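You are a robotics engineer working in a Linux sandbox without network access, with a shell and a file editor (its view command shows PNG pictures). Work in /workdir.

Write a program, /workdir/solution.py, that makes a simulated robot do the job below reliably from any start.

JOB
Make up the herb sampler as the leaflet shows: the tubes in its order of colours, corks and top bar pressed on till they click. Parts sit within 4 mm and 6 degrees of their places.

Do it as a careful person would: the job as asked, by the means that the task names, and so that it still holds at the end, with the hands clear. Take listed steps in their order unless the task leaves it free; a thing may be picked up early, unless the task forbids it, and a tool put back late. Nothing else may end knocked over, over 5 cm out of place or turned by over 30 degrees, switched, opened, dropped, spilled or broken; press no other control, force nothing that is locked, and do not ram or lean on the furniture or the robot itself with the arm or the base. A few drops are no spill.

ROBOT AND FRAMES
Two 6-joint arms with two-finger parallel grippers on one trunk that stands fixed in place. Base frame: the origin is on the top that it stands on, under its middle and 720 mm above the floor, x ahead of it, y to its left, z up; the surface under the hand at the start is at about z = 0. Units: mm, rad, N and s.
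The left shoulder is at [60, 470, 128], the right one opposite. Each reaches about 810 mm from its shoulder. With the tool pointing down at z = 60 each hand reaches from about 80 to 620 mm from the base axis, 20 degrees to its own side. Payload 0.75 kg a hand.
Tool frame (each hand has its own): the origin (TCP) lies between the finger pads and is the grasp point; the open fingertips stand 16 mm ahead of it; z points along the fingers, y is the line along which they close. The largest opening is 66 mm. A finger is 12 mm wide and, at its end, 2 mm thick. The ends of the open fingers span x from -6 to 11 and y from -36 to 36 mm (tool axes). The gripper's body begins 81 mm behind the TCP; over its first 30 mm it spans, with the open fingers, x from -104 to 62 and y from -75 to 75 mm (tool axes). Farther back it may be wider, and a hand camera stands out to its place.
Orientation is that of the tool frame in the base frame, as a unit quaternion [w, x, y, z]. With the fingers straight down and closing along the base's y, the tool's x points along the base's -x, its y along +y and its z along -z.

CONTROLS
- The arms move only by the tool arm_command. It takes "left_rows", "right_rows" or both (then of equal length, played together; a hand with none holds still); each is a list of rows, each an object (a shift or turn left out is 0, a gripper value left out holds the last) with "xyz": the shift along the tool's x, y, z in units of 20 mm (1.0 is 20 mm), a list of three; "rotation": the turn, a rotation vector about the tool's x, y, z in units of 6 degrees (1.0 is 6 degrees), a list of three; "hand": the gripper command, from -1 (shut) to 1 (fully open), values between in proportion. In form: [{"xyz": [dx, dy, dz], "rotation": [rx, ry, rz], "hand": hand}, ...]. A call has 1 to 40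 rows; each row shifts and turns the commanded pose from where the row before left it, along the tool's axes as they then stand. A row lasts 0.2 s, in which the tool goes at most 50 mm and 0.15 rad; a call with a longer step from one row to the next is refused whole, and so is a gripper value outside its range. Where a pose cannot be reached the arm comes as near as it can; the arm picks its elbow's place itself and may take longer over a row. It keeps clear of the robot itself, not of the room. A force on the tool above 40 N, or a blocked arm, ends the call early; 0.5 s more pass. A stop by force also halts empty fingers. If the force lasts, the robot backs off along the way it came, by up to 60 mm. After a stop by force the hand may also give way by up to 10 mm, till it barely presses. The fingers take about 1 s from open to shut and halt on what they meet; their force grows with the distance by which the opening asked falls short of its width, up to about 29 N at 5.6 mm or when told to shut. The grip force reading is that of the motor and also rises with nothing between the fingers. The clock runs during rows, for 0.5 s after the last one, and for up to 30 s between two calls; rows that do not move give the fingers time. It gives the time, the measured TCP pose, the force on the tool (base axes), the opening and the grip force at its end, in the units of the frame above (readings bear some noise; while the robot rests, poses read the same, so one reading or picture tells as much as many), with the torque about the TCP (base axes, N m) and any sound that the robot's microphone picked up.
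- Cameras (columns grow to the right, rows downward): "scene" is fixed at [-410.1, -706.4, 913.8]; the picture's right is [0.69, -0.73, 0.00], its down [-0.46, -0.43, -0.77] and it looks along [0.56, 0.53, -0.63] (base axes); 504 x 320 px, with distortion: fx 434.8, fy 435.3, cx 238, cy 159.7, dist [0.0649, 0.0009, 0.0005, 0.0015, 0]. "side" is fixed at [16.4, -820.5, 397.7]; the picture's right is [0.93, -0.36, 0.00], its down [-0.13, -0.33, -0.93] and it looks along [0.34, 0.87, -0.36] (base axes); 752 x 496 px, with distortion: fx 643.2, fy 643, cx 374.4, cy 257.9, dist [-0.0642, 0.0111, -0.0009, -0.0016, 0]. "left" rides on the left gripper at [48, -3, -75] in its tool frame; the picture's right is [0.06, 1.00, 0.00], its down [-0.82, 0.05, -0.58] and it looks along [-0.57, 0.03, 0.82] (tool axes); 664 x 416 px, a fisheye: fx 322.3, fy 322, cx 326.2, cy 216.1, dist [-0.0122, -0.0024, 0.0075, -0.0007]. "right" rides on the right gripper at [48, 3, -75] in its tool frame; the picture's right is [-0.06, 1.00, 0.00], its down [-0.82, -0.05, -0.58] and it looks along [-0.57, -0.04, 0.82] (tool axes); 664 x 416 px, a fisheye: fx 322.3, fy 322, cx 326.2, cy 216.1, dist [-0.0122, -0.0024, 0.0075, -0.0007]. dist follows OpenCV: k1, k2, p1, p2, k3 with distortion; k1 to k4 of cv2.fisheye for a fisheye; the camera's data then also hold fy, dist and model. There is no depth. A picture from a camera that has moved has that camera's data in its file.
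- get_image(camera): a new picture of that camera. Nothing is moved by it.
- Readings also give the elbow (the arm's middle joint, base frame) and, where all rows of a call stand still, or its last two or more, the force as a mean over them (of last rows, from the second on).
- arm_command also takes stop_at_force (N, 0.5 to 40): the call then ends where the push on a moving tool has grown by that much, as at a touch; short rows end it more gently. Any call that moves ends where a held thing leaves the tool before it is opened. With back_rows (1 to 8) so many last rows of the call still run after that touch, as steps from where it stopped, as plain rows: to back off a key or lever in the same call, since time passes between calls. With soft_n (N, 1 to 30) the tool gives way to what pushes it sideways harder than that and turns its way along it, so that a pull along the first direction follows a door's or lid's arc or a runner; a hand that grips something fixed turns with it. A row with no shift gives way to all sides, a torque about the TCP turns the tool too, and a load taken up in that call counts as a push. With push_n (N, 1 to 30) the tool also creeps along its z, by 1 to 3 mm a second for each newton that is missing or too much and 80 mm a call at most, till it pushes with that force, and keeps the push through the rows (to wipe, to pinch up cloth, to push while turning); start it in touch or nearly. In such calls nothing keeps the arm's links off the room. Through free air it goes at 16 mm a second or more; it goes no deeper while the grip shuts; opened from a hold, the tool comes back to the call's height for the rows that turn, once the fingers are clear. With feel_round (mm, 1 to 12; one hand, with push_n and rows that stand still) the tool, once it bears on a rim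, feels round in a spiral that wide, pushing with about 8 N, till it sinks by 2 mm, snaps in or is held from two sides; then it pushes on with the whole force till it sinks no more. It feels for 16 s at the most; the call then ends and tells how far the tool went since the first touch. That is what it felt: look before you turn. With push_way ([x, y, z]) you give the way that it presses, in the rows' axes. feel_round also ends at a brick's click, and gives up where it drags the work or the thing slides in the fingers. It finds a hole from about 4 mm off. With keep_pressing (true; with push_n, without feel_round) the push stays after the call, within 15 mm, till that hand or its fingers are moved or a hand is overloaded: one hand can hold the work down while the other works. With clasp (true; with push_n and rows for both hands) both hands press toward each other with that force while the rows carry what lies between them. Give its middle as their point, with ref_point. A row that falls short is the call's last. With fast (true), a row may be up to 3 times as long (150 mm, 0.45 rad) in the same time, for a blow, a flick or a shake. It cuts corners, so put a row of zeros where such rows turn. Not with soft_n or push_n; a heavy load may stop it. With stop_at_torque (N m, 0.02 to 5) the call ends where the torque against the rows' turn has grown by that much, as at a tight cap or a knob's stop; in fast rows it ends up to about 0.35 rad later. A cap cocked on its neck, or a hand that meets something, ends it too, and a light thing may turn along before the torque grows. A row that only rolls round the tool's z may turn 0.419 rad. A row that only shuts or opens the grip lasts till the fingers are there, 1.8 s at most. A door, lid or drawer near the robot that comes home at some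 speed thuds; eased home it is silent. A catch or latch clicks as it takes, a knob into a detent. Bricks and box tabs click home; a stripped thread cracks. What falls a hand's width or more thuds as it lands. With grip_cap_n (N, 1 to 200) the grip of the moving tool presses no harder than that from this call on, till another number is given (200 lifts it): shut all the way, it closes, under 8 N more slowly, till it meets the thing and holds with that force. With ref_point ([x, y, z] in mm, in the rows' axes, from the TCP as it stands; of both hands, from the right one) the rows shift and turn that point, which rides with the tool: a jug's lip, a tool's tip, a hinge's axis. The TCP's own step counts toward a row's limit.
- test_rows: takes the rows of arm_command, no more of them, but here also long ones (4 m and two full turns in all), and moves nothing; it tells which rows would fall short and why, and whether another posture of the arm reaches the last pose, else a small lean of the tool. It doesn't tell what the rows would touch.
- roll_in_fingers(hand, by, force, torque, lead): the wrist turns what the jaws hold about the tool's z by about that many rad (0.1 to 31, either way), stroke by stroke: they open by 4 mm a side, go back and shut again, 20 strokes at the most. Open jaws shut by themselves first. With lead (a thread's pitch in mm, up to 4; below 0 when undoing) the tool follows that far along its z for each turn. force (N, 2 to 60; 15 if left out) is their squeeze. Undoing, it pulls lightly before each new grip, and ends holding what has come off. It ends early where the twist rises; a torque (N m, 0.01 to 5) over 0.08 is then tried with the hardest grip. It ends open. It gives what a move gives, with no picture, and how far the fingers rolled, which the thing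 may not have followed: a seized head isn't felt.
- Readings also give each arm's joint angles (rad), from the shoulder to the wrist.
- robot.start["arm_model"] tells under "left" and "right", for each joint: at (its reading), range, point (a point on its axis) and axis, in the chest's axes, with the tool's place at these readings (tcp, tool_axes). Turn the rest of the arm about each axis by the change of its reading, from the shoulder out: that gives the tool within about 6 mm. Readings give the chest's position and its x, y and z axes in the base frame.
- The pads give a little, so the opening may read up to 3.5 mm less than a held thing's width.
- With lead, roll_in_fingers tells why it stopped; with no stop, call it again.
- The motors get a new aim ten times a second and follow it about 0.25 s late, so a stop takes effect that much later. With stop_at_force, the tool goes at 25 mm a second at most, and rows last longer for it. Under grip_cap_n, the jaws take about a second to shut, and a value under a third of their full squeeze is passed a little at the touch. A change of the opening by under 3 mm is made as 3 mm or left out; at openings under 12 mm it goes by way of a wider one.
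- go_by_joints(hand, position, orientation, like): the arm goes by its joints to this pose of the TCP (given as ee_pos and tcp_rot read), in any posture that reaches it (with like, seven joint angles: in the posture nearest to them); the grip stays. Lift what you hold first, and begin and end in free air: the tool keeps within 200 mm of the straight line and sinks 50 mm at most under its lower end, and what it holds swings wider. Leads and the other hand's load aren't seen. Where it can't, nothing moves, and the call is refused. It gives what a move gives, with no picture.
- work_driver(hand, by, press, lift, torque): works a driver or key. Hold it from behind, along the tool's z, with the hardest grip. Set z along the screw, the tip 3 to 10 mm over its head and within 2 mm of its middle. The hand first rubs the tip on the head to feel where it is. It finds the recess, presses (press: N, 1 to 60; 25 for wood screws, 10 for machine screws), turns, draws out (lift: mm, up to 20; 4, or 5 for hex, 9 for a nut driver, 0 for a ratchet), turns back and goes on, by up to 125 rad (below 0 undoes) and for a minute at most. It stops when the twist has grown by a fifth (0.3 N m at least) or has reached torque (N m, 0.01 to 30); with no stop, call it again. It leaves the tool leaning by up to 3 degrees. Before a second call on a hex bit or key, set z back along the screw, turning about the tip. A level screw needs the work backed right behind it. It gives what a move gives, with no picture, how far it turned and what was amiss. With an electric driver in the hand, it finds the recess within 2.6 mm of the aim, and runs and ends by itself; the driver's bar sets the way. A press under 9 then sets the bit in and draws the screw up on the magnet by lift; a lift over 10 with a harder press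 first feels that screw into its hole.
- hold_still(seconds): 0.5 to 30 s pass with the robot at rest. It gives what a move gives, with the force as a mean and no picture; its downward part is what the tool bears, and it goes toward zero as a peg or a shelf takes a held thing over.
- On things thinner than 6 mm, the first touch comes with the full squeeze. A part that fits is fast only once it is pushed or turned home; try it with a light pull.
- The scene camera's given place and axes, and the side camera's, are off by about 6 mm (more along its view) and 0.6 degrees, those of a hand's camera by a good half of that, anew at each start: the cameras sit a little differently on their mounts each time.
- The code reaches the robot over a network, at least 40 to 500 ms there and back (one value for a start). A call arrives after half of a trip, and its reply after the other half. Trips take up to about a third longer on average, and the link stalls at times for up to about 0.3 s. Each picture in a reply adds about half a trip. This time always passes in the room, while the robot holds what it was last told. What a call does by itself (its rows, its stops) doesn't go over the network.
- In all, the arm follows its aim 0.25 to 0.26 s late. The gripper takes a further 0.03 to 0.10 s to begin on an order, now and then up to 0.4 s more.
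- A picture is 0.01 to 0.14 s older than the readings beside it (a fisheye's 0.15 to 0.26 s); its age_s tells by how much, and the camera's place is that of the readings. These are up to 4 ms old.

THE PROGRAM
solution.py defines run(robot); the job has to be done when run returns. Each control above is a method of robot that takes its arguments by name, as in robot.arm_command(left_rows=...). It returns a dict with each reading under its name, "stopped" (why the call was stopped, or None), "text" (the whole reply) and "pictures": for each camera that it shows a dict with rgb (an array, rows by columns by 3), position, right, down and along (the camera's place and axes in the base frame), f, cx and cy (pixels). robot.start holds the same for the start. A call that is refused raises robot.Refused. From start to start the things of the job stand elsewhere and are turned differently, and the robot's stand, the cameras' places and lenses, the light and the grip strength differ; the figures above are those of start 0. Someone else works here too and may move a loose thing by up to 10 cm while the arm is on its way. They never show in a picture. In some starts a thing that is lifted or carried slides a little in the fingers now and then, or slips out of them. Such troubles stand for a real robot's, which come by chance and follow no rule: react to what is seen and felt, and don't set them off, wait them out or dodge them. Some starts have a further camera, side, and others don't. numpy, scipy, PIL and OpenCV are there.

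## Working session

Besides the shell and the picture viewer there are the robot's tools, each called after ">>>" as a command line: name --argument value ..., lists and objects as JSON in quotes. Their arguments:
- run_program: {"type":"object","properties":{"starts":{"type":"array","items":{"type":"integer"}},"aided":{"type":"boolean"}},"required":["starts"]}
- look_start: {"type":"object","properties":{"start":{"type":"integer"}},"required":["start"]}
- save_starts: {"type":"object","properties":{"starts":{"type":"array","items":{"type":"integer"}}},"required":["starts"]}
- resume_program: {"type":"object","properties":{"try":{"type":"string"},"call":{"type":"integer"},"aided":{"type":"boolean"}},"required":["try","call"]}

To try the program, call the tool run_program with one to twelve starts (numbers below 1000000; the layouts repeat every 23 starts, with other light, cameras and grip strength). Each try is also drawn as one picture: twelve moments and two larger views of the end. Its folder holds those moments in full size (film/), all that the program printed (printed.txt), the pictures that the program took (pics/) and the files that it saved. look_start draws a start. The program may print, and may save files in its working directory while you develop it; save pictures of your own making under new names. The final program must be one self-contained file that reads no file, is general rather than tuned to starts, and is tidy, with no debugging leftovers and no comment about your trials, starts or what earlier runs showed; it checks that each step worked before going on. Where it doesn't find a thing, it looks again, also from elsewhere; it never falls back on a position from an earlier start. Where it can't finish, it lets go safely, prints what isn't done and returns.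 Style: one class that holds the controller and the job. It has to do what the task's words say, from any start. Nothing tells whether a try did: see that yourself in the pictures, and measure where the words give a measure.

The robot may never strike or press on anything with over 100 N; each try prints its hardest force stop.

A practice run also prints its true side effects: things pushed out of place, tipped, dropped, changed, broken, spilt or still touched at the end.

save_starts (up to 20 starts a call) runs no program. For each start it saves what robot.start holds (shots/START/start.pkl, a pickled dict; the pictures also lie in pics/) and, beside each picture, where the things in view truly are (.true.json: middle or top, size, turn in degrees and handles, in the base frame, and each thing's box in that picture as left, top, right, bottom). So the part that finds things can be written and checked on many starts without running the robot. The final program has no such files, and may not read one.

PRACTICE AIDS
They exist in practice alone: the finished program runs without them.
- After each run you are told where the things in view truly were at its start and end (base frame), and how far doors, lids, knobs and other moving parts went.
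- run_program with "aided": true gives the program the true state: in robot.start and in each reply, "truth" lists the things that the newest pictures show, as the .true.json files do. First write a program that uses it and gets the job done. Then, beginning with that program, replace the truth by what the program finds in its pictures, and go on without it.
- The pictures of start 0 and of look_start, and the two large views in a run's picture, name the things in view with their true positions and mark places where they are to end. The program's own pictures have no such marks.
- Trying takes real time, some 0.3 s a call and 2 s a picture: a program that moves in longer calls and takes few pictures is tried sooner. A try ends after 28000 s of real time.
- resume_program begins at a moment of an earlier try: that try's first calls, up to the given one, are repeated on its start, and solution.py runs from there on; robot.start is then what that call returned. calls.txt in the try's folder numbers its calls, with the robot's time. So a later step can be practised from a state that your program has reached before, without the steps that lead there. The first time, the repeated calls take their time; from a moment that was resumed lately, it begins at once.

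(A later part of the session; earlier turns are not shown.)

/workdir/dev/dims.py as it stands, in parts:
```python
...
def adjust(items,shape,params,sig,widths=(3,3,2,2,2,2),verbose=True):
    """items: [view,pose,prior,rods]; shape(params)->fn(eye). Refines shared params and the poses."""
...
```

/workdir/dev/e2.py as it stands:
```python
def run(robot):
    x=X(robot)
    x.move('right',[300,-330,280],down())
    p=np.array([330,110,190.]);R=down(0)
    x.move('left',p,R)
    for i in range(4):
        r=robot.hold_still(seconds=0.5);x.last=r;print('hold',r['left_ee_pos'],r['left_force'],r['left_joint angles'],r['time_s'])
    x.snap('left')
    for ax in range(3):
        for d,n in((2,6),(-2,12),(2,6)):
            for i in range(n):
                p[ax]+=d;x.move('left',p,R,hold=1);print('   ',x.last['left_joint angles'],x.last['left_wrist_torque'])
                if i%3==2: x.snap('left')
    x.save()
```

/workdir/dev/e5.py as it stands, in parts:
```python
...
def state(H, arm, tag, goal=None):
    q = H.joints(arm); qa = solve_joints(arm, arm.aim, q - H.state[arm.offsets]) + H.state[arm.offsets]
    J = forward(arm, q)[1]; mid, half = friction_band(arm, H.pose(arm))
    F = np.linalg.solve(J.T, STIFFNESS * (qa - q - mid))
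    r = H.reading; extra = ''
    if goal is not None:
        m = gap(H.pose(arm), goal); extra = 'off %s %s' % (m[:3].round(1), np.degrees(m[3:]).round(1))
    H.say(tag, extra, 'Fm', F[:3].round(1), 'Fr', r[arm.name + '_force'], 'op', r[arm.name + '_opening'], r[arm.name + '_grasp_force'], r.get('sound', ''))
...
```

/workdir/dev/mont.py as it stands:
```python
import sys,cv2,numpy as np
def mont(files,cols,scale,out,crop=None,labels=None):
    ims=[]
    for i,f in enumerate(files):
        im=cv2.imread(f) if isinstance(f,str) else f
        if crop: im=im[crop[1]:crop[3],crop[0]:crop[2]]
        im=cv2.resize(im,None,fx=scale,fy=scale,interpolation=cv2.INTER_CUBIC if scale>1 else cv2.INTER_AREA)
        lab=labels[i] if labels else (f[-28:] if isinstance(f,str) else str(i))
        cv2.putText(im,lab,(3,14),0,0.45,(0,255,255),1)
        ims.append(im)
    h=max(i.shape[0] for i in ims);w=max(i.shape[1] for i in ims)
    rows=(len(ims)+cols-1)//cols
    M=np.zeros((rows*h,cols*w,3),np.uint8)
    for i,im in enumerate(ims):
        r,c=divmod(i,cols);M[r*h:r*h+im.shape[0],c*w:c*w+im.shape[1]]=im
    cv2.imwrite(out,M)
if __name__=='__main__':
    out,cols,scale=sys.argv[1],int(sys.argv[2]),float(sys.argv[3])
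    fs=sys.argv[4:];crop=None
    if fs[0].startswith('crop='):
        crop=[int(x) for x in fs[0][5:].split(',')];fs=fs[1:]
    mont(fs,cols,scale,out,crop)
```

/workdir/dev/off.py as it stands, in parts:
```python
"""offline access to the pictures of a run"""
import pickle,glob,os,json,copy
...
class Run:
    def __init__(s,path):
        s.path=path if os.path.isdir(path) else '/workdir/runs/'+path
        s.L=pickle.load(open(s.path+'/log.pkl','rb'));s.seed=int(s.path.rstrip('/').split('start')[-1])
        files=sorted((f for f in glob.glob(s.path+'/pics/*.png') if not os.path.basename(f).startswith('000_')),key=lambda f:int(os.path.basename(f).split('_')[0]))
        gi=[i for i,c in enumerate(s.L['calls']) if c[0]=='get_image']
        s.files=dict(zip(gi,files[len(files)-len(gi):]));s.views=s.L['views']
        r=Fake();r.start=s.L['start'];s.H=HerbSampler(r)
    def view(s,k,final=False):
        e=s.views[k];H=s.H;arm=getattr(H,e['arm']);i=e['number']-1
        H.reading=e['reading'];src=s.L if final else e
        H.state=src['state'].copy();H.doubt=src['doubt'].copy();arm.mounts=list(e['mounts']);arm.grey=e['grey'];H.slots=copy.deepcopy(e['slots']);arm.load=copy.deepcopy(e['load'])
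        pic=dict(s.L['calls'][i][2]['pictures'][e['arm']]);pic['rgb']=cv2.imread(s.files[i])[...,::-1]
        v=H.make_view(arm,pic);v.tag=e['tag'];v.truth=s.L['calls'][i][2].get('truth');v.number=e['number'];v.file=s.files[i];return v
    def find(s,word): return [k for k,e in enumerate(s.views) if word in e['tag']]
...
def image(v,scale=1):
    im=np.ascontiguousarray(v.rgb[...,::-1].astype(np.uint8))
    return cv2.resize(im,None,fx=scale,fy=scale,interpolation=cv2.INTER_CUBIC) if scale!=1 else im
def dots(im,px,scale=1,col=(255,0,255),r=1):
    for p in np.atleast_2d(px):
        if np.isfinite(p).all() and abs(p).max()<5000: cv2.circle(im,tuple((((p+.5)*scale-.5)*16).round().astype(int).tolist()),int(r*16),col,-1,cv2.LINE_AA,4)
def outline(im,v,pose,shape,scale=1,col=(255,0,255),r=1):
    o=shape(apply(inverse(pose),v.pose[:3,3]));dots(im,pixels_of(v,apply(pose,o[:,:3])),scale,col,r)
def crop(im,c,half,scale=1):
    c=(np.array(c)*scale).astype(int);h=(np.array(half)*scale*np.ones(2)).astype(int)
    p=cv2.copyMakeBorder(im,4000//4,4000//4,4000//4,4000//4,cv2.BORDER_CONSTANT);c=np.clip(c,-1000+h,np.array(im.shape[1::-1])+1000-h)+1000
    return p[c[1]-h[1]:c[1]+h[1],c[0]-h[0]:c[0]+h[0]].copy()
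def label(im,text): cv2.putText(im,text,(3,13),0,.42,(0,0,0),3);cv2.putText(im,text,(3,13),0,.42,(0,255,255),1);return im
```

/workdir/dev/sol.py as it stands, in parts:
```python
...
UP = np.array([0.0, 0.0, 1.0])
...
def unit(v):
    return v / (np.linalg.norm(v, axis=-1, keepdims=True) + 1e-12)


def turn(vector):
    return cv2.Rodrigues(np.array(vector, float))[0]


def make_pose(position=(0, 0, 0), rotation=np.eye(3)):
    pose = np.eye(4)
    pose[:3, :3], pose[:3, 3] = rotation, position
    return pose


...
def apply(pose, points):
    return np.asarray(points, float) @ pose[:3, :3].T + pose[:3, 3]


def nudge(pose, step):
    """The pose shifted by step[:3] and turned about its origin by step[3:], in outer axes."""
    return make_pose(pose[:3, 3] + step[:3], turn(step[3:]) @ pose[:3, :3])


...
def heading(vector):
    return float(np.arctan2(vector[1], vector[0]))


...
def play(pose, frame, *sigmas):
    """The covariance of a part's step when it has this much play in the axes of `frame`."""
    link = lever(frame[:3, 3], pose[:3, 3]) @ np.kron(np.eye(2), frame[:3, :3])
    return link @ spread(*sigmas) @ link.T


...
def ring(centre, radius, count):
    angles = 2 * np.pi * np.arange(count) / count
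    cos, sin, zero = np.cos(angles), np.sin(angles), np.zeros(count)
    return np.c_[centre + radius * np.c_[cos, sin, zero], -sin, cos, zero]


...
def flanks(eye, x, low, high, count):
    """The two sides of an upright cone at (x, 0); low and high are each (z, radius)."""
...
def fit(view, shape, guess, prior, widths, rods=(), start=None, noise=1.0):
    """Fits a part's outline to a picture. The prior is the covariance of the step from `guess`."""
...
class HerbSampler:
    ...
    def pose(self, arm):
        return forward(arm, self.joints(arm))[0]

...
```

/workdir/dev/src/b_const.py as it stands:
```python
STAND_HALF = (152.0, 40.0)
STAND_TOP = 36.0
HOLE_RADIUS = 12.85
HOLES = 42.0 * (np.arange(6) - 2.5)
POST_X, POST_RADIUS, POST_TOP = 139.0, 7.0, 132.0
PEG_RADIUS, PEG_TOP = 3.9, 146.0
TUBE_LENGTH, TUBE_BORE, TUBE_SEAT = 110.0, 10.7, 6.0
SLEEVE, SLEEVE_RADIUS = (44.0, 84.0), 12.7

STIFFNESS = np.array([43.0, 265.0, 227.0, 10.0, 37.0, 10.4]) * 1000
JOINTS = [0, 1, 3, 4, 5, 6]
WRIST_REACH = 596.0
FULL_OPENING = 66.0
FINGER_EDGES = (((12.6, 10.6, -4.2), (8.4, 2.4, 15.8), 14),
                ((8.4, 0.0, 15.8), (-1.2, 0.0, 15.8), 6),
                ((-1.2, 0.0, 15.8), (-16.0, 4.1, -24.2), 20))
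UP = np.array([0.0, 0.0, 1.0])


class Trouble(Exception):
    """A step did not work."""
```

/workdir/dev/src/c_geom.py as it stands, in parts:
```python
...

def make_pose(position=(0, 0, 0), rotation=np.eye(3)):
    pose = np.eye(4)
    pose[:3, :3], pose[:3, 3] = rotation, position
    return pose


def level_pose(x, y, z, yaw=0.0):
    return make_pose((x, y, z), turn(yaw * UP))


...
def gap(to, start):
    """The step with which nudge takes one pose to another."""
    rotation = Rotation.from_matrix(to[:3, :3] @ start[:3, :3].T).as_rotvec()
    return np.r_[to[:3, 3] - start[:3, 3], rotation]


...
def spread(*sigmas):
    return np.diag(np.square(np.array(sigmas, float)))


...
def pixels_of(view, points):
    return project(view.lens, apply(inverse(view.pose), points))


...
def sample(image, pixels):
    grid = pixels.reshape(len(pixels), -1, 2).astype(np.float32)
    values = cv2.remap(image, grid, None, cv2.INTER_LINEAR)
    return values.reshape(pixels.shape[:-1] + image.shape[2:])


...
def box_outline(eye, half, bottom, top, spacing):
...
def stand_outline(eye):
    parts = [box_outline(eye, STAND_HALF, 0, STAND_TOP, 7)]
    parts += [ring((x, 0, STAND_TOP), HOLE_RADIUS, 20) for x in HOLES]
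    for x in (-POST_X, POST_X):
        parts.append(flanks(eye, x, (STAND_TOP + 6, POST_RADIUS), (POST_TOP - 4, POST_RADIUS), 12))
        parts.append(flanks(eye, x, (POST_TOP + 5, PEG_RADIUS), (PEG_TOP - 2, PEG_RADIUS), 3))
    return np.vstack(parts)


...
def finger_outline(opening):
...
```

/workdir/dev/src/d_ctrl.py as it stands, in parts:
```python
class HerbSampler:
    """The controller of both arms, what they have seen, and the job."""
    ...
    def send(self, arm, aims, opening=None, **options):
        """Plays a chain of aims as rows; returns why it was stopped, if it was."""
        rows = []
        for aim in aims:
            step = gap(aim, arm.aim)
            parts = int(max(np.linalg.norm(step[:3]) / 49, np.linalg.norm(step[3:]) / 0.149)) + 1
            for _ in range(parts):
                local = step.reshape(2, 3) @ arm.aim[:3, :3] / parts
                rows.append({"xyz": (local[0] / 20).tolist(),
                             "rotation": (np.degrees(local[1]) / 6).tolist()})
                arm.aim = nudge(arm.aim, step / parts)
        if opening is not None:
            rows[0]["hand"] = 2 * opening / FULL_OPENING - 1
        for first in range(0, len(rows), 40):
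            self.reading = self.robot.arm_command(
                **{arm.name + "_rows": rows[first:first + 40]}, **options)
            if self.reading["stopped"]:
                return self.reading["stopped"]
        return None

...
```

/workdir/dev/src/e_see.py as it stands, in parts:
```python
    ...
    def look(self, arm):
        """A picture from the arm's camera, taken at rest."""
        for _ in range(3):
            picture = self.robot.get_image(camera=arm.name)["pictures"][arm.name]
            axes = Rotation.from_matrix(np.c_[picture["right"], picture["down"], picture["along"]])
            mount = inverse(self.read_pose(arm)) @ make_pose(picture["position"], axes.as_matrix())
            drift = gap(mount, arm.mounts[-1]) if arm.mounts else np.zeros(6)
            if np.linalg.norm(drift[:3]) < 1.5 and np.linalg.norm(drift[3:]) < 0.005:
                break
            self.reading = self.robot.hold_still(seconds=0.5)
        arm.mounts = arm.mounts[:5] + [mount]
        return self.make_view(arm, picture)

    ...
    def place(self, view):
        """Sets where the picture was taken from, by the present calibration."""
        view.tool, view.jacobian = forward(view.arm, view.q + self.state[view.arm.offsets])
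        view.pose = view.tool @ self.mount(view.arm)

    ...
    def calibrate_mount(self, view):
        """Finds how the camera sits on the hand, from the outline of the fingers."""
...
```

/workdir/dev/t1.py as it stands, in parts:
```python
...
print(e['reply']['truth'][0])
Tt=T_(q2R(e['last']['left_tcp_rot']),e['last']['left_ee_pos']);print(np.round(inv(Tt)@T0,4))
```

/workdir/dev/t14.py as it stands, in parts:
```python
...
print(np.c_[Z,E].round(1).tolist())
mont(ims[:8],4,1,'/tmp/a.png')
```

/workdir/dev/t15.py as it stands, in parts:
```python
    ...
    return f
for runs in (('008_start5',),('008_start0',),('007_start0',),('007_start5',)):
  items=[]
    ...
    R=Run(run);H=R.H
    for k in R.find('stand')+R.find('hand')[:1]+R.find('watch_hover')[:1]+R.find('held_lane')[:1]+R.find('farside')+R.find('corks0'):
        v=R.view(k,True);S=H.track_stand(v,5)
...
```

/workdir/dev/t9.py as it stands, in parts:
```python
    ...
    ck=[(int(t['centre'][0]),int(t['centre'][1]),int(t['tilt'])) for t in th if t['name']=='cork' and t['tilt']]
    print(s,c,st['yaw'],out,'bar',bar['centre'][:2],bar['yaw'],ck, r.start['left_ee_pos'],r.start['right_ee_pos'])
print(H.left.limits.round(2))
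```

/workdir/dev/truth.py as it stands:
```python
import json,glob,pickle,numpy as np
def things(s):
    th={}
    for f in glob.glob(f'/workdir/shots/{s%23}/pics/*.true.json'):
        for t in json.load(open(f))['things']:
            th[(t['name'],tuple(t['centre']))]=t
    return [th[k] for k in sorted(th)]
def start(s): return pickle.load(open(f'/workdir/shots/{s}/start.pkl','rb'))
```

```bash
cd /workdir/dev; python3 - <<'EOF'
p='src/b_const.py';s=open(p).read()
s=s.replace('STAND_TOP = 36.0','STAND_FOOT, STAND_TOP = 2.5, 40.0').replace('HOLE_RADIUS = 12.85','HOLE_RADIUS = 12.6').replace('139.0, 7.0, 132.0','138.0, 7.0, 134.0').replace('3.9, 146.0','4.0, 146.0')
open(p,'w').write(s)
p='src/c_geom.py';s=open(p).read()
s=s.replace('box_outline(eye, STAND_HALF, 0, STAND_TOP, 7)','box_outline(eye, STAND_HALF, STAND_FOOT, STAND_TOP, 7)')
s=s.replace('''(POST_TOP + 5, PEG_RADIUS), (PEG_TOP - 2, PEG_RADIUS), 3))''','''(POST_TOP + 4, PEG_RADIUS), (PEG_TOP - 2, PEG_RADIUS), 3))''')
open(p,'w').write(s)
EOF
cat src/*.py > sol.py; cat > t16.py <<'EOF'
from off import *
ims=[]
for run,tags in (('007_start0',('cork_lo','cork_hi')),('007_start5',('cork_lo','cork_hi')),('008_start5',('watch_hover',))):
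    R=Run(run);th=truth.things(R.seed)
    for k in sum([R.find(t) for t in tags],[]):
        v=R.view(k,True);off=np.r_[R.H.state[24:26],-4]-np.r_[[t for t in th if 'teak' in t['name']][0]['centre'][:2],0]
        for t in th:
            if t['name']!='cork':continue
            c=np.array(t['centre'])+off*(1,1,1);d=np.linalg.norm(c-v.pose[:3,3]);p=pixels_of(v,c[None])
            if d<(175 if t['tilt'] else 135)+('watch' in v.tag)*40 and sample(v.clear,p)[0]>.5 and p[0,1]>15:
                s=int(d/22);im=image(v,s);h=int(160/s);ims.append(label(cv2.resize(crop(im,p[0],(h,h),s),(320,320)),'   %d T%d'%(d,t['tilt'])))
mont(ims[:18],6,1,'/tmp/a.png')
EOF
python3 t16.py
```

```text
(no output)
```

View /tmp/a.png

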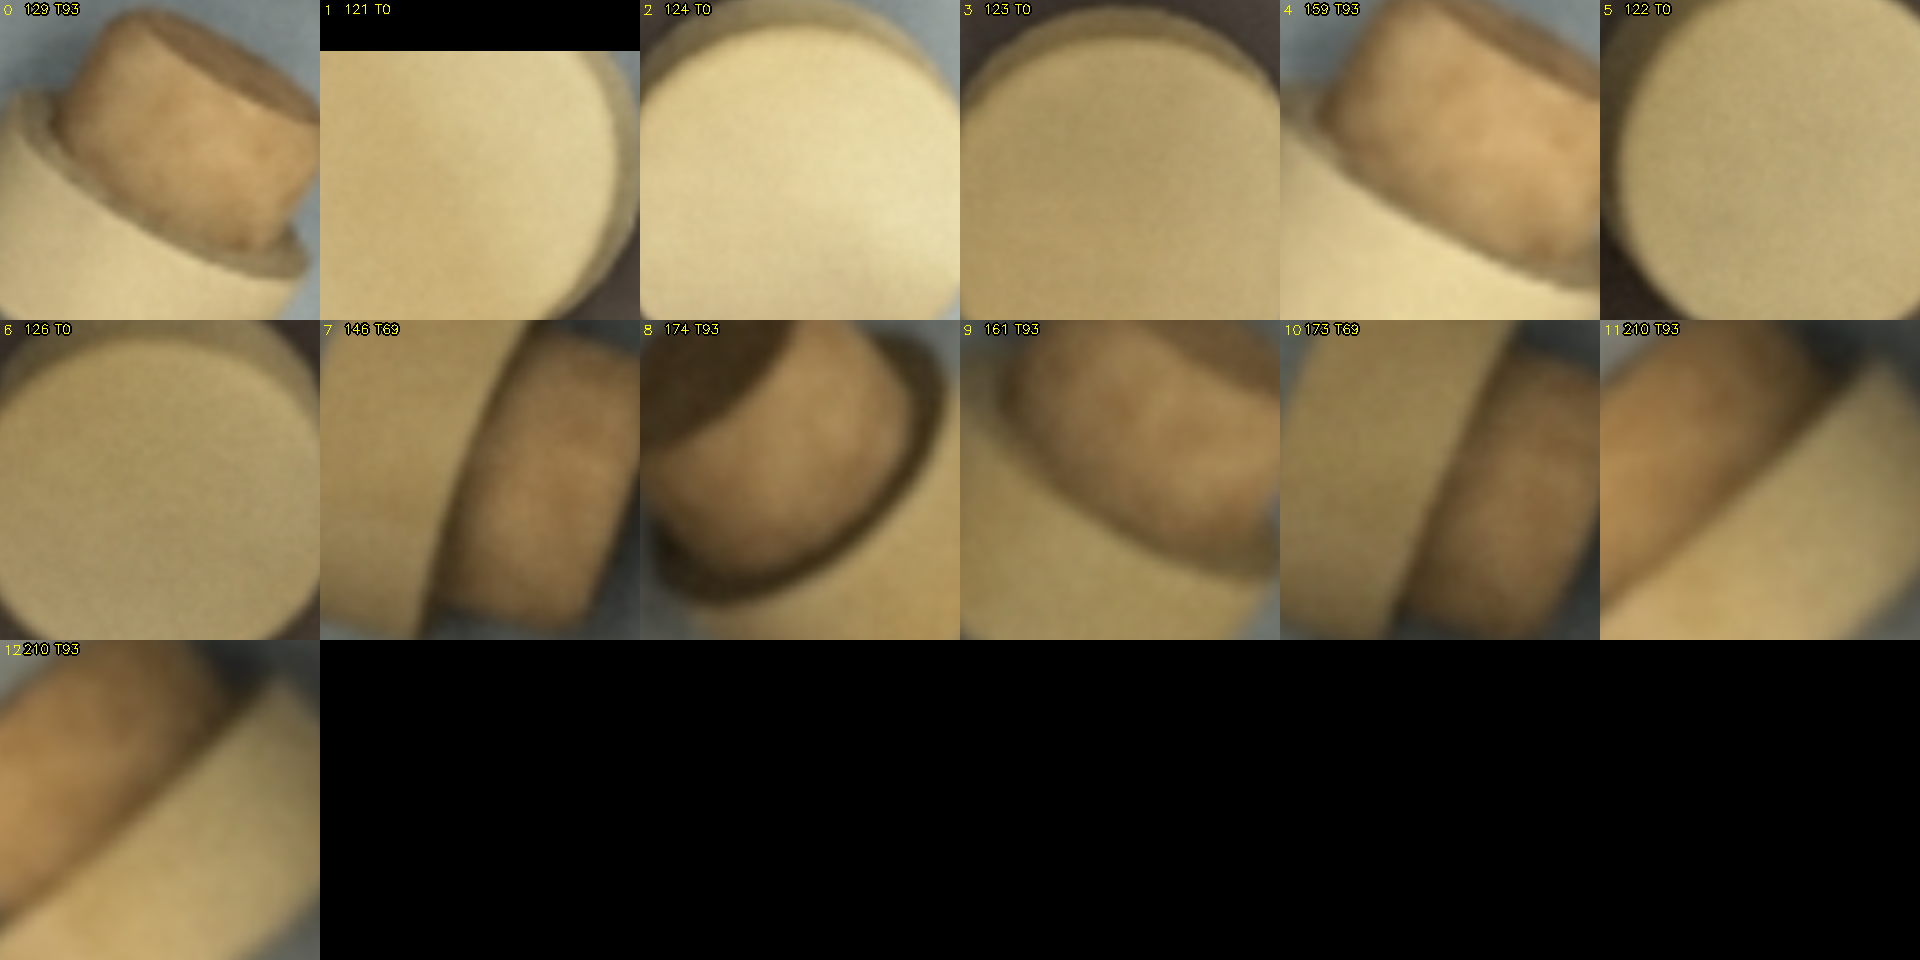

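```bash
cd /workdir/dev; cat > t17.py <<'EOF'
from off import *
R=Run('007_start0')
for i in range(12,19):
    n,k,r=R.L['calls'][i]
    if n=='get_image':
        p=r['pictures']['left'];print(i,n,np.round(p['position'],1),np.round(p['along'],3),p.get('age_s'),r.get('taken'),r['text'][:200])
    else: print(i,n,len(k.get('left_rows',[])),r['time_s'],r['left_ee_pos'],r['left_tcp_rot'],r['left_joint angles'],r['text'][:150].replace('\n',' | '))
for run in ('007_start0','007_start5','008_start0','008_start5'):
    R=Run(run);print(run,[i for i,c in enumerate(R.L['calls']) if c[0]=='hold_still'])
    t=0;o=[]
    for n,k,r in R.L['calls']:
        if n=='arm_command': o.append('%.1f'%(r['time_s']-t-.2*len(k.get('left_rows',k.get('right_rows')))))
        t=r.get('time_s',t)
    print(' '.join(o))
EOF
python3 t17.py
```

```text
12 get_image [436.2 214.7 296.7] [ 0.048 -0.674 -0.737] 0.193  taken
13 arm_command 19 23.6 [299.3, 337.8, 252.8] [0.0, -0.014, 1.0, 0.019] [0.529, -0.267, 0.0, 1.773, -0.031, 1.656, 0.553] time_s: 23.6 | left_ee_pos: [299.3, 337.8, 252.8] | left_tcp_rot: [0.0, -0.014, 1.0, 0.019] | left_force: [1.8, 0.1, -0.3] | left_wrist_torque: [0.02, 0.14, -
14 get_image [252.8 330.7 326.8] [ 0.573  0.081 -0.816] 0.202  taken
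15 hold_still 0 24.7 [299.3, 337.7, 252.8] [0.0, -0.014, 1.0, 0.019] [0.529, -0.267, 0.0, 1.773, -0.031, 1.656, 0.553] time_s: 24.7 | left_ee_pos: [299.3, 337.7, 252.8] | left_tcp_rot: [0.0, -0.014, 1.0, 0.019] | left_force: [1.2, 0.9, 0.4] | left_mean force: [1.49, 0.22, 0.57
16 get_image [252.7 330.7 326.8] [ 0.573  0.081 -0.816] 0.207  taken
17 arm_command 10 27.4 [328.4, 397.3, 242.5] [-0.011, 0.333, 0.943, 0.016] [0.29, -0.253, 0.0, 1.794, -0.033, 1.621, -0.391] time_s: 27.4 | left_ee_pos: [328.4, 397.3, 242.5] | left_tcp_rot: [-0.011, 0.333, 0.943, 0.016] | left_force: [4.1, -0.6, 1.2] | left_wrist_torque: [0.02, 0.1
18 get_image [291.1 422.1 318. ] [ 0.46  -0.303 -0.834] 0.201  taken
007_start0 [15]
0.5 0.6 0.8 0.7 0.6 0.7 0.7 0.7 0.6 0.7 0.6 0.7 0.6 0.6 0.8 0.7 0.6 0.8 0.6 0.7 0.8 0.7 0.6 0.6 0.7 0.5 0.7 0.6
007_start5 []
0.7 0.6 1.0 0.8 0.8 0.8 0.8 0.8 0.8 0.8 0.8 0.8 0.8 0.6 1.3 0.8 0.8 0.8 0.8 0.8 0.7 0.7 0.9 0.6 0.8 0.6 0.8 0.8
008_start0 []
0.5 0.6 0.8 0.7 0.6 0.7 1.1 0.6 0.7 0.7 0.6 0.7 0.6 0.7 0.6 0.8 0.6 1.0 0.6 0.6 0.6 0.8 0.7 0.5 0.7 0.6 0.6 0.6 0.7 0.5 0.6 0.6 0.6 0.6 0.6 0.6 0.5 0.6 0.5 0.6 0.5 0.7 0.8 0.7 0.6 0.5 0.6 0.5 0.6 0.7 0.5 0.6 0.5 0.6 0.5 0.6 0.6 0.6 0.6 0.5 0.6 0.5 0.7 0.6 0.6 0.6 0.5 0.6 0.7 0.5 0.6 0.5 0.6 0.5 0.6 0.6 0.6 1.2 0.5 0.9 0.5 0.8 0.7 0.5 0.6 0.5 1.1 0.5 0.6 0.1
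008_start5 []
0.7 0.6 1.3 0.8 0.8 0.9 0.9 0.8 0.8 0.8 0.6 0.8 0.8 0.8 0.7 0.9 0.6 1.2 0.6 0.6 0.9 1.1 0.8 0.6 0.9 0.6 0.9 0.6 0.8 0.6 0.6 0.6 0.7 0.6 0.6 0.6 0.8 0.7 0.6 0.6 0.6 0.8 0.6 0.6 0.6 0.6 0.9 0.6 0.6 0.7 0.6 0.8 0.6 0.7 0.6 0.6 0.9 0.6 0.6 0.6 0.6 0.7 0.6 0.6 0.9 0.6 0.6 0.6 0.6 0.6 0.9 0.6 1.0 0.8 0.9 1.2 0.6 0.8 0.8 1.1 0.9 0.6 0.6 0.6 0.9 0.6 0.9 0.6 0.8 0.6 0.7 0.6 0.6 0.6 0.6 0.8 0.7 1.0 0.6 0.6 0.9 0.6 0.6 0.6 0.6 0.7 0.6 0.6 0.6 0.6
```

```bash
cd /workdir/dev; sed -i 's/np.linalg.norm(drift\[3:\]) < 0.005/np.linalg.norm(drift[3:]) < 0.009/' src/e_see.py; cat src/*.py > sol.py; cat > t18.py <<'EOF'
from dims import *
def shape(p,cull=None):
    h,r0,r1,R0,R1,top=p
    def f(eye):
        o=np.vstack([ring((0,0,0),r0,28),ring((0,0,h),R0,36),ring((0,0,top),R1,36),flanks(eye,0,(1,r0+(r1-r0)/h),(h-1,r1-(r1-r0)/h),6),flanks(eye,0,(h+1,R0),(top-1,R1),6)])
        P=o[:,None,:3]+unit(eye-o[:,:3])[:,None]*np.arange(1,26,1.)[:,None]
        inside=np.hypot(P[...,0],P[...,1])<np.interp(P[...,2],[0,12,12.01,23],[9,10.6,13.5,13.3],0,0)-.8
        return o[~inside.any(1)]
    return f
def resting(c,tilt,head):
    Rr=turn(UP*head)@turn((0,tilt,0));return make_pose(c-Rr@(0,0,11.5),Rr)
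p0=[12,9,10.6,13.5,13.3,23];items=[];rng=np.random.default_rng(0)
for run,tags in (('007_start0',('cork_lo','cork_hi')),('007_start5',('cork_lo','cork_hi')),('008_start5',('watch_hover',))):
    R=Run(run);th=truth.things(R.seed)
    for k in sum([R.find(t) for t in tags],[]):
        v=R.view(k,True);off=np.r_[R.H.state[24:26],-4]-np.r_[[t for t in th if 'teak' in t['name']][0]['centre'][:2],0]
        for t in th:
            if t['name']!='cork':continue
            c=np.array(t['centre'])+off;d=np.linalg.norm(c-v.pose[:3,3]);p=pixels_of(v,c[None])
            if d<(215 if t['tilt'] else 150) and sample(v.clear,p)[0]>.5 and p[0,1]>15:
                best=None
                for hd in np.radians(np.arange(0,360,20)):
                  for j in range(3):
                    g=resting(c,np.radians(t['tilt']),hd);pr=play(g,make_pose(c),6,6,1.5,.02,.02,.3)
                    f=fit(v,shape(p0),g,pr,(8,5,3,2),start=nudge(g,rng.normal(size=6)*[4,4,0,0,0,0]))
                    if best is None or f.share>best[0].share:best=(f,g,pr,hd)
                f=best[0];print(run,k,t['tilt'],t['yaw'],round(np.degrees(heading(f.pose[:3,2]))),round(f.share,2),(apply(f.pose,(0,0,11.5))-c).round(1))
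                if f.share>.6: items.append([v,f.pose,best[2],()])
p,poses=adjust(items,shape,p0,[2,1,1,.5,.5,.5])
ims=[]
for (v,*_),P in zip(items,poses):
    c=apply(P,(0,0,11.5));d=np.linalg.norm(c-v.pose[:3,3]);s=int(d/36);im=image(v,s);outline(im,v,P,shape(p),s);h=int(150/s)
    ims.append(cv2.resize(crop(im,pixels_of(v,c[None])[0],(h,h),s),(300,300)))
mont(ims[:18],6,1,'/tmp/a.png')
EOF
python3 t18.py
```

```text
007_start0 18 93 -95.0 -1 0.63 [1.5 0.4 0.1]
007_start0 20 0 -117.0 114 0.98 [ 1.4 -1.   0.2]
007_start0 20 0 151.0 -15 0.97 [ 0.7 -1.1  0.1]
007_start0 22 0 90.0 -128 0.9 [ 1.4 -0.1  0.4]
007_start0 22 0 -179.0 90 0.95 [1.1 0.1 0.1]
007_start0 17 93 -95.0 -1 0.65 [ 1.6  1.7 -1.2]
007_start5 20 93 5.0 100 0.7 [-1.5 -0.1 -0.9]
007_start5 20 0 -174.0 103 0.94 [-1.6 -1.6 -0.2]
007_start5 20 0 165.0 38 0.92 [-2.4 -1.8  0.1]
007_start5 20 69 -6.0 -93 0.69 [-1.1 -1.8 -1.4]
007_start5 20 93 94.0 2 0.77 [ 0.   0.4 -2.2]
007_start5 17 93 175.0 -65 0.51 [-0.6  1.8  0. ]
007_start5 17 93 94.0 -18 0.49 [-0.1  2.  -2. ]
007_start5 18 93 5.0 101 0.65 [-1.1 -0.  -1.4]
007_start5 18 93 175.0 83 0.73 [-0.3 -0.  -1.4]
007_start5 18 93 94.0 6 0.69 [-0.3 -0.8 -1.3]
007_start5 19 93 5.0 98 0.75 [-0.8 -0.6 -0.5]
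007_start5 19 69 -6.0 -90 0.61 [-0.6 -0.8 -0.9]
007_start5 19 93 94.0 3 0.73 [-0.8 -0.4 -0.9]
008_start5 17 93 5.0 102 0.84 [ 3.2 -0.8  0.3]
008_start5 34 93 5.0 -78 0.65 [2.5 0.2 0.6]
[11.15, 8.48, 11.05, 13.42, 13.36, 22.77] +- [0.07, 0.06, 0.12, 0.05, 0.05, 0.1] share 0.83
```

View /tmp/a.png

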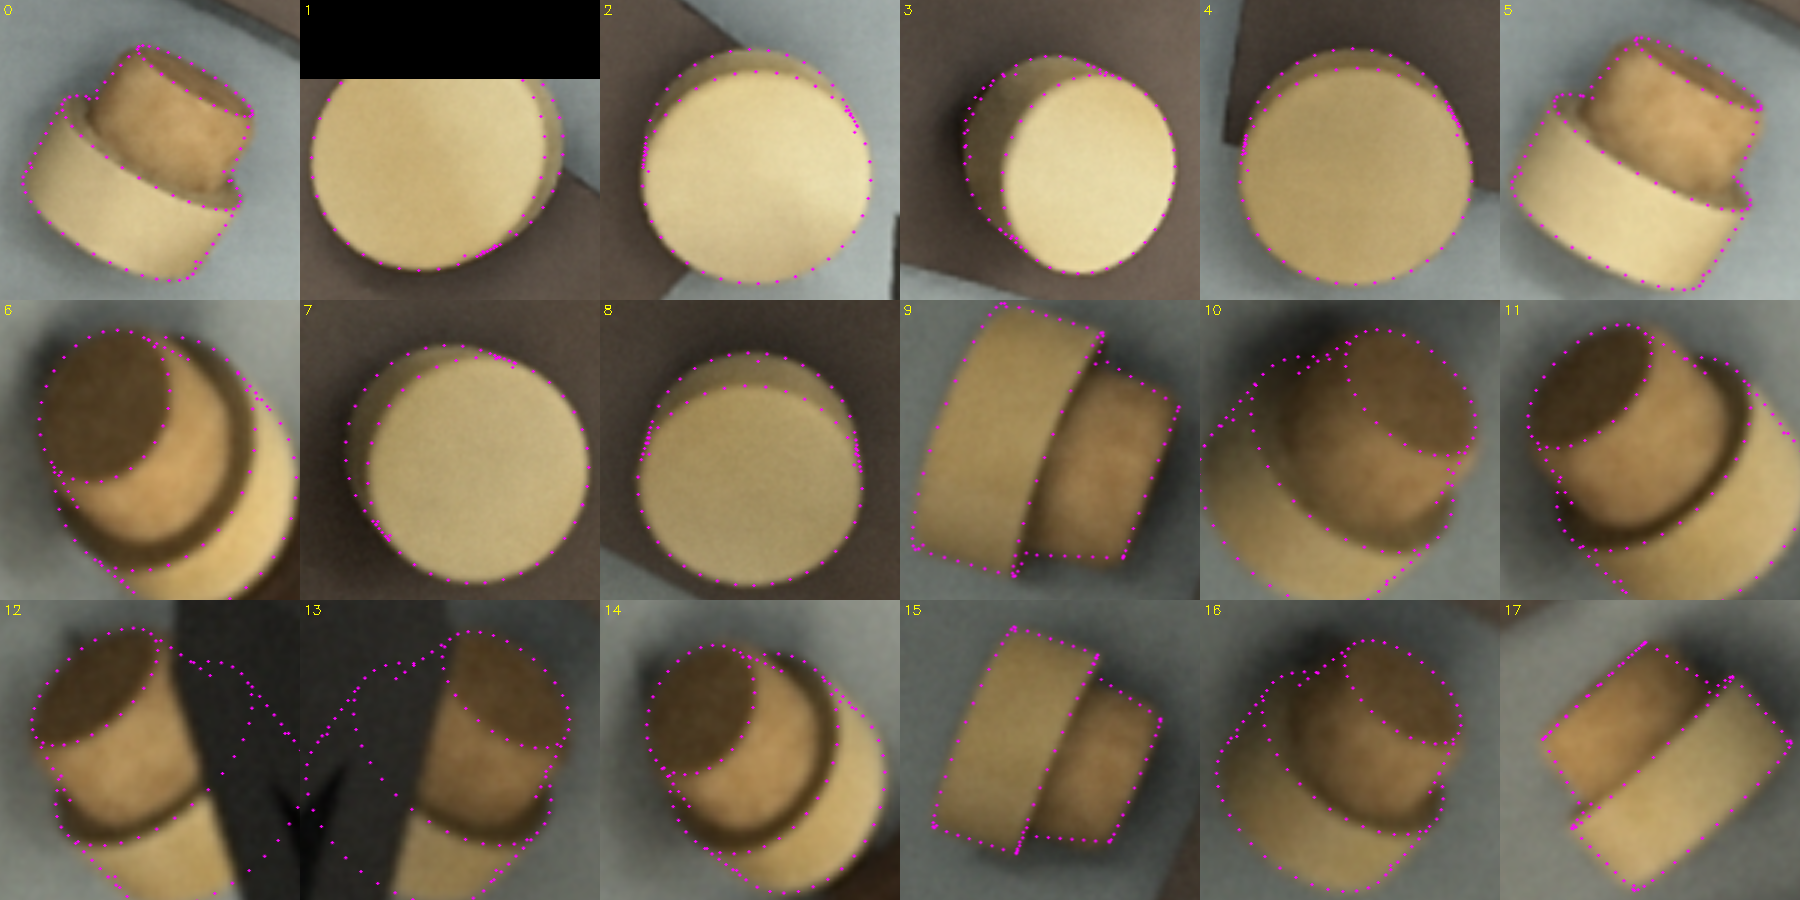

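```bash
cd /workdir/dev; python3 - <<'EOF'
s=open('t18.py').read()
s=s.replace("h,r0,r1,R0,R1,top=p","h,r0,r1,R0,R1,top,rc=p").replace("flanks(eye,0,(1,r0+(r1-r0)/h),(h-1,r1-(r1-r0)/h),6)","flanks(eye,0,(2.5,rc),(h-1,r1),6)").replace("[0,12,12.01,23],[9,10.6,13.5,13.3]","[0,2,11,11.01,23],[8.4,9.8,10.5,13.5,13.4]")
s=s.replace("p0=[12,9,10.6,13.5,13.3,23]","p0=[11.1,8.4,10.5,13.45,13.4,22.9,9.8]").replace("[2,1,1,.5,.5,.5])","[2,1,1,.5,.5,.5,1])").replace("f=best[0];print(","f=best[0];(")
open('t18.py','w').write(s)
EOF
python3 t18.py; cat > t19.py <<'EOF'
from dims import *
def shape(p):
    hl,hw,top,hx,hr,bot=p
    def f(eye):
        b=box_outline(eye,(152,15),bot,top,7);b[:,:2]*=(hl/152,hw/15)
        return np.vstack([b,ring((hx,0,top),hr,12),ring((-hx,0,top),hr,12)])
    return f
rng=np.random.default_rng(0);p0=[152,15,16,138,4.2,0]
for run in ('007_start0','007_start5'):
    R=Run(run);th=truth.things(R.seed);items=[];b=[t for t in th if 'bar' in t['name']][0]
    for k in R.find('stand1')+R.find('farside')+R.find('bar')+R.find('leaflet'):
        v=R.view(k,True);off=np.r_[R.H.state[24:26],-4]-np.r_[[t for t in th if 'teak' in t['name']][0]['centre'][:2],0]
        g=level_pose(*(np.r_[b['centre'][:2],0]+off),np.radians(b['yaw']));pr=spread(8,8,2,.01,.01,.03)
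        f=max((fit(v,shape(p0),g,pr,(8,5,3,2),start=nudge(g,rng.normal(size=6)*[4,4,0,0,0,.01])) for _ in range(10)),key=lambda f:f.hits)
        print(v.tag,f.hits,round(f.share,2),gap(f.pose,g).round(2))
        if f.share>.6: items.append([v,f.pose,pr,()])
    adjust(items,shape,p0,[.1,.5,.01,1,1,1])
    print([t for t in th if 'leaf' in t['name']])
for s in range(23):
    print(s,[(t['centre'],t['yaw'],t['size']) for t in truth.things(s) if 'leaf' in t['name']],end='; ')
EOF
python3 t19.py
```

```text
[10.97, 8.33, 10.15, 13.44, 13.42, 22.68, 10.07] +- [0.07, 0.07, 0.11, 0.05, 0.05, 0.1, 0.1] share 0.88
stand1 110 0.89 [ 9.6   8.82 -0.37 -0.   -0.   -0.01]
stand1 113 1.0 [ 1.09  0.6  -0.06  0.   -0.    0.01]
farside 100 0.85 [ 1.007e+01  7.700e-01  3.400e-01 -0.000e+00 -0.000e+00 -1.000e-02]
bar 115 0.97 [ 0.55  0.82 -0.03  0.    0.    0.01]
leaflet 108 0.81 [ 1.123e+01  1.820e+00 -8.100e-01  1.000e-02 -0.000e+00 -1.000e-02]
[152.0, 14.98, 16.0, 138.29, 4.03, 0.71] +- [0.1, 0.07, 0.01, 0.33, 0.17, 0.4] share 0.92
[]
stand1 122 0.95 [-7.77 -0.86 -0.17 -0.   -0.01  0.01]
stand1 110 0.89 [ 0.99 -1.25  0.82  0.01 -0.    0.  ]
farside 104 0.91 [-6.84 -1.02 -0.35 -0.   -0.    0.01]
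bar 111 0.94 [ 0.7   0.1   0.01 -0.    0.    0.  ]
leaflet 128 0.95 [-8.35  0.72 -0.62 -0.   -0.    0.  ]
[152.0, 15.0, 16.0, 138.3, 3.41, 1.48] +- [0.1, 0.07, 0.01, 0.28, 0.12, 0.38] share 0.99
[]
0 []; 1 [([586.0, -9.0, 133.0], -79.0, [420.0, 193.0, 265.0])]; 2 []; 3 []; 4 []; 5 []; 6 []; 7 []; 8 []; 9 []; 10 [([602.0, -83.0, 133.0], -95.0, [420.0, 193.0, 265.0])]; 11 []; 12 []; 13 []; 14 []; 15 []; 16 []; 17 []; 18 [([595.0, -35.0, 133.0], -86.0, [420.0, 193.0, 265.0])]; 19 []; 20 []; 21 []; 22 [([595.0, 17.0, 133.0], -83.0, [420.0, 193.0, 265.0])]; 
```

```bash
cd /workdir/dev
cat > t20.py <<'EOF'
from off import *
ims=[]
for run in ('007_start5','008_start0','007_start0'):
    R=Run(run);H=R.H
    for k,e in enumerate(R.views):
        if e['arm']!='right' or not e['tag'].startswith(('stand','corks')):continue
        v=R.view(k);H.state[18:24]=0;H.doubt=HerbSampler(H.robot).doubt;H.place(v);ok=H.calibrate_mount(v);print(run,v.tag,ok,H.state[18:21].round(1),np.degrees(H.state[21:24]).round(2))
        if not ok:
            v=R.view(k,True);im=image(v,2);dots(im,pixels_of(v,apply(v.tool,finger_outline(v.opening)[:,:3])),2);ims.append(im[200:,200:1150])
mont(ims[:4],2,1,'/tmp/a.png')
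EOF
python3 t20.py
```

```text
007_start5 stand0 False [0. 0. 0.] [0. 0. 0.]
007_start5 stand1 True [0.9 0.3 3.3] [ 0.1   0.07 -0.06]
007_start5 stand2 True [1.1 0.4 3.2] [ 0.04  0.   -0.07]
007_start5 corks0 True [0.9 0.3 3.1] [ 0.03  0.03 -0.03]
007_start5 corks1 True [0.8 0.3 3.1] [ 0.06  0.11 -0.06]
008_start0 stand0 False [0. 0. 0.] [0. 0. 0.]
008_start0 stand1 True [1.2 1.8 2. ] [-0.02 -0.1   0.3 ]
008_start0 stand2 True [1.2 1.7 2. ] [ 0.   -0.14  0.32]
008_start0 stand3 True [1.1 1.7 1.9] [-0.03 -0.14  0.33]
007_start0 stand0 True [1.1 1.5 1.7] [ 0.02 -0.08  0.31]
007_start0 stand1 True [1.2 1.6 1.7] [-0.02 -0.15  0.34]
007_start0 stand2 True [1.3 1.9 1.7] [ 0.06 -0.16  0.42]
007_start0 corks0 True [1.  1.7 1.7] [-0.08 -0.08  0.34]
007_start0 corks1 True [1.1 1.8 1.9] [-0.04 -0.13  0.36]
```

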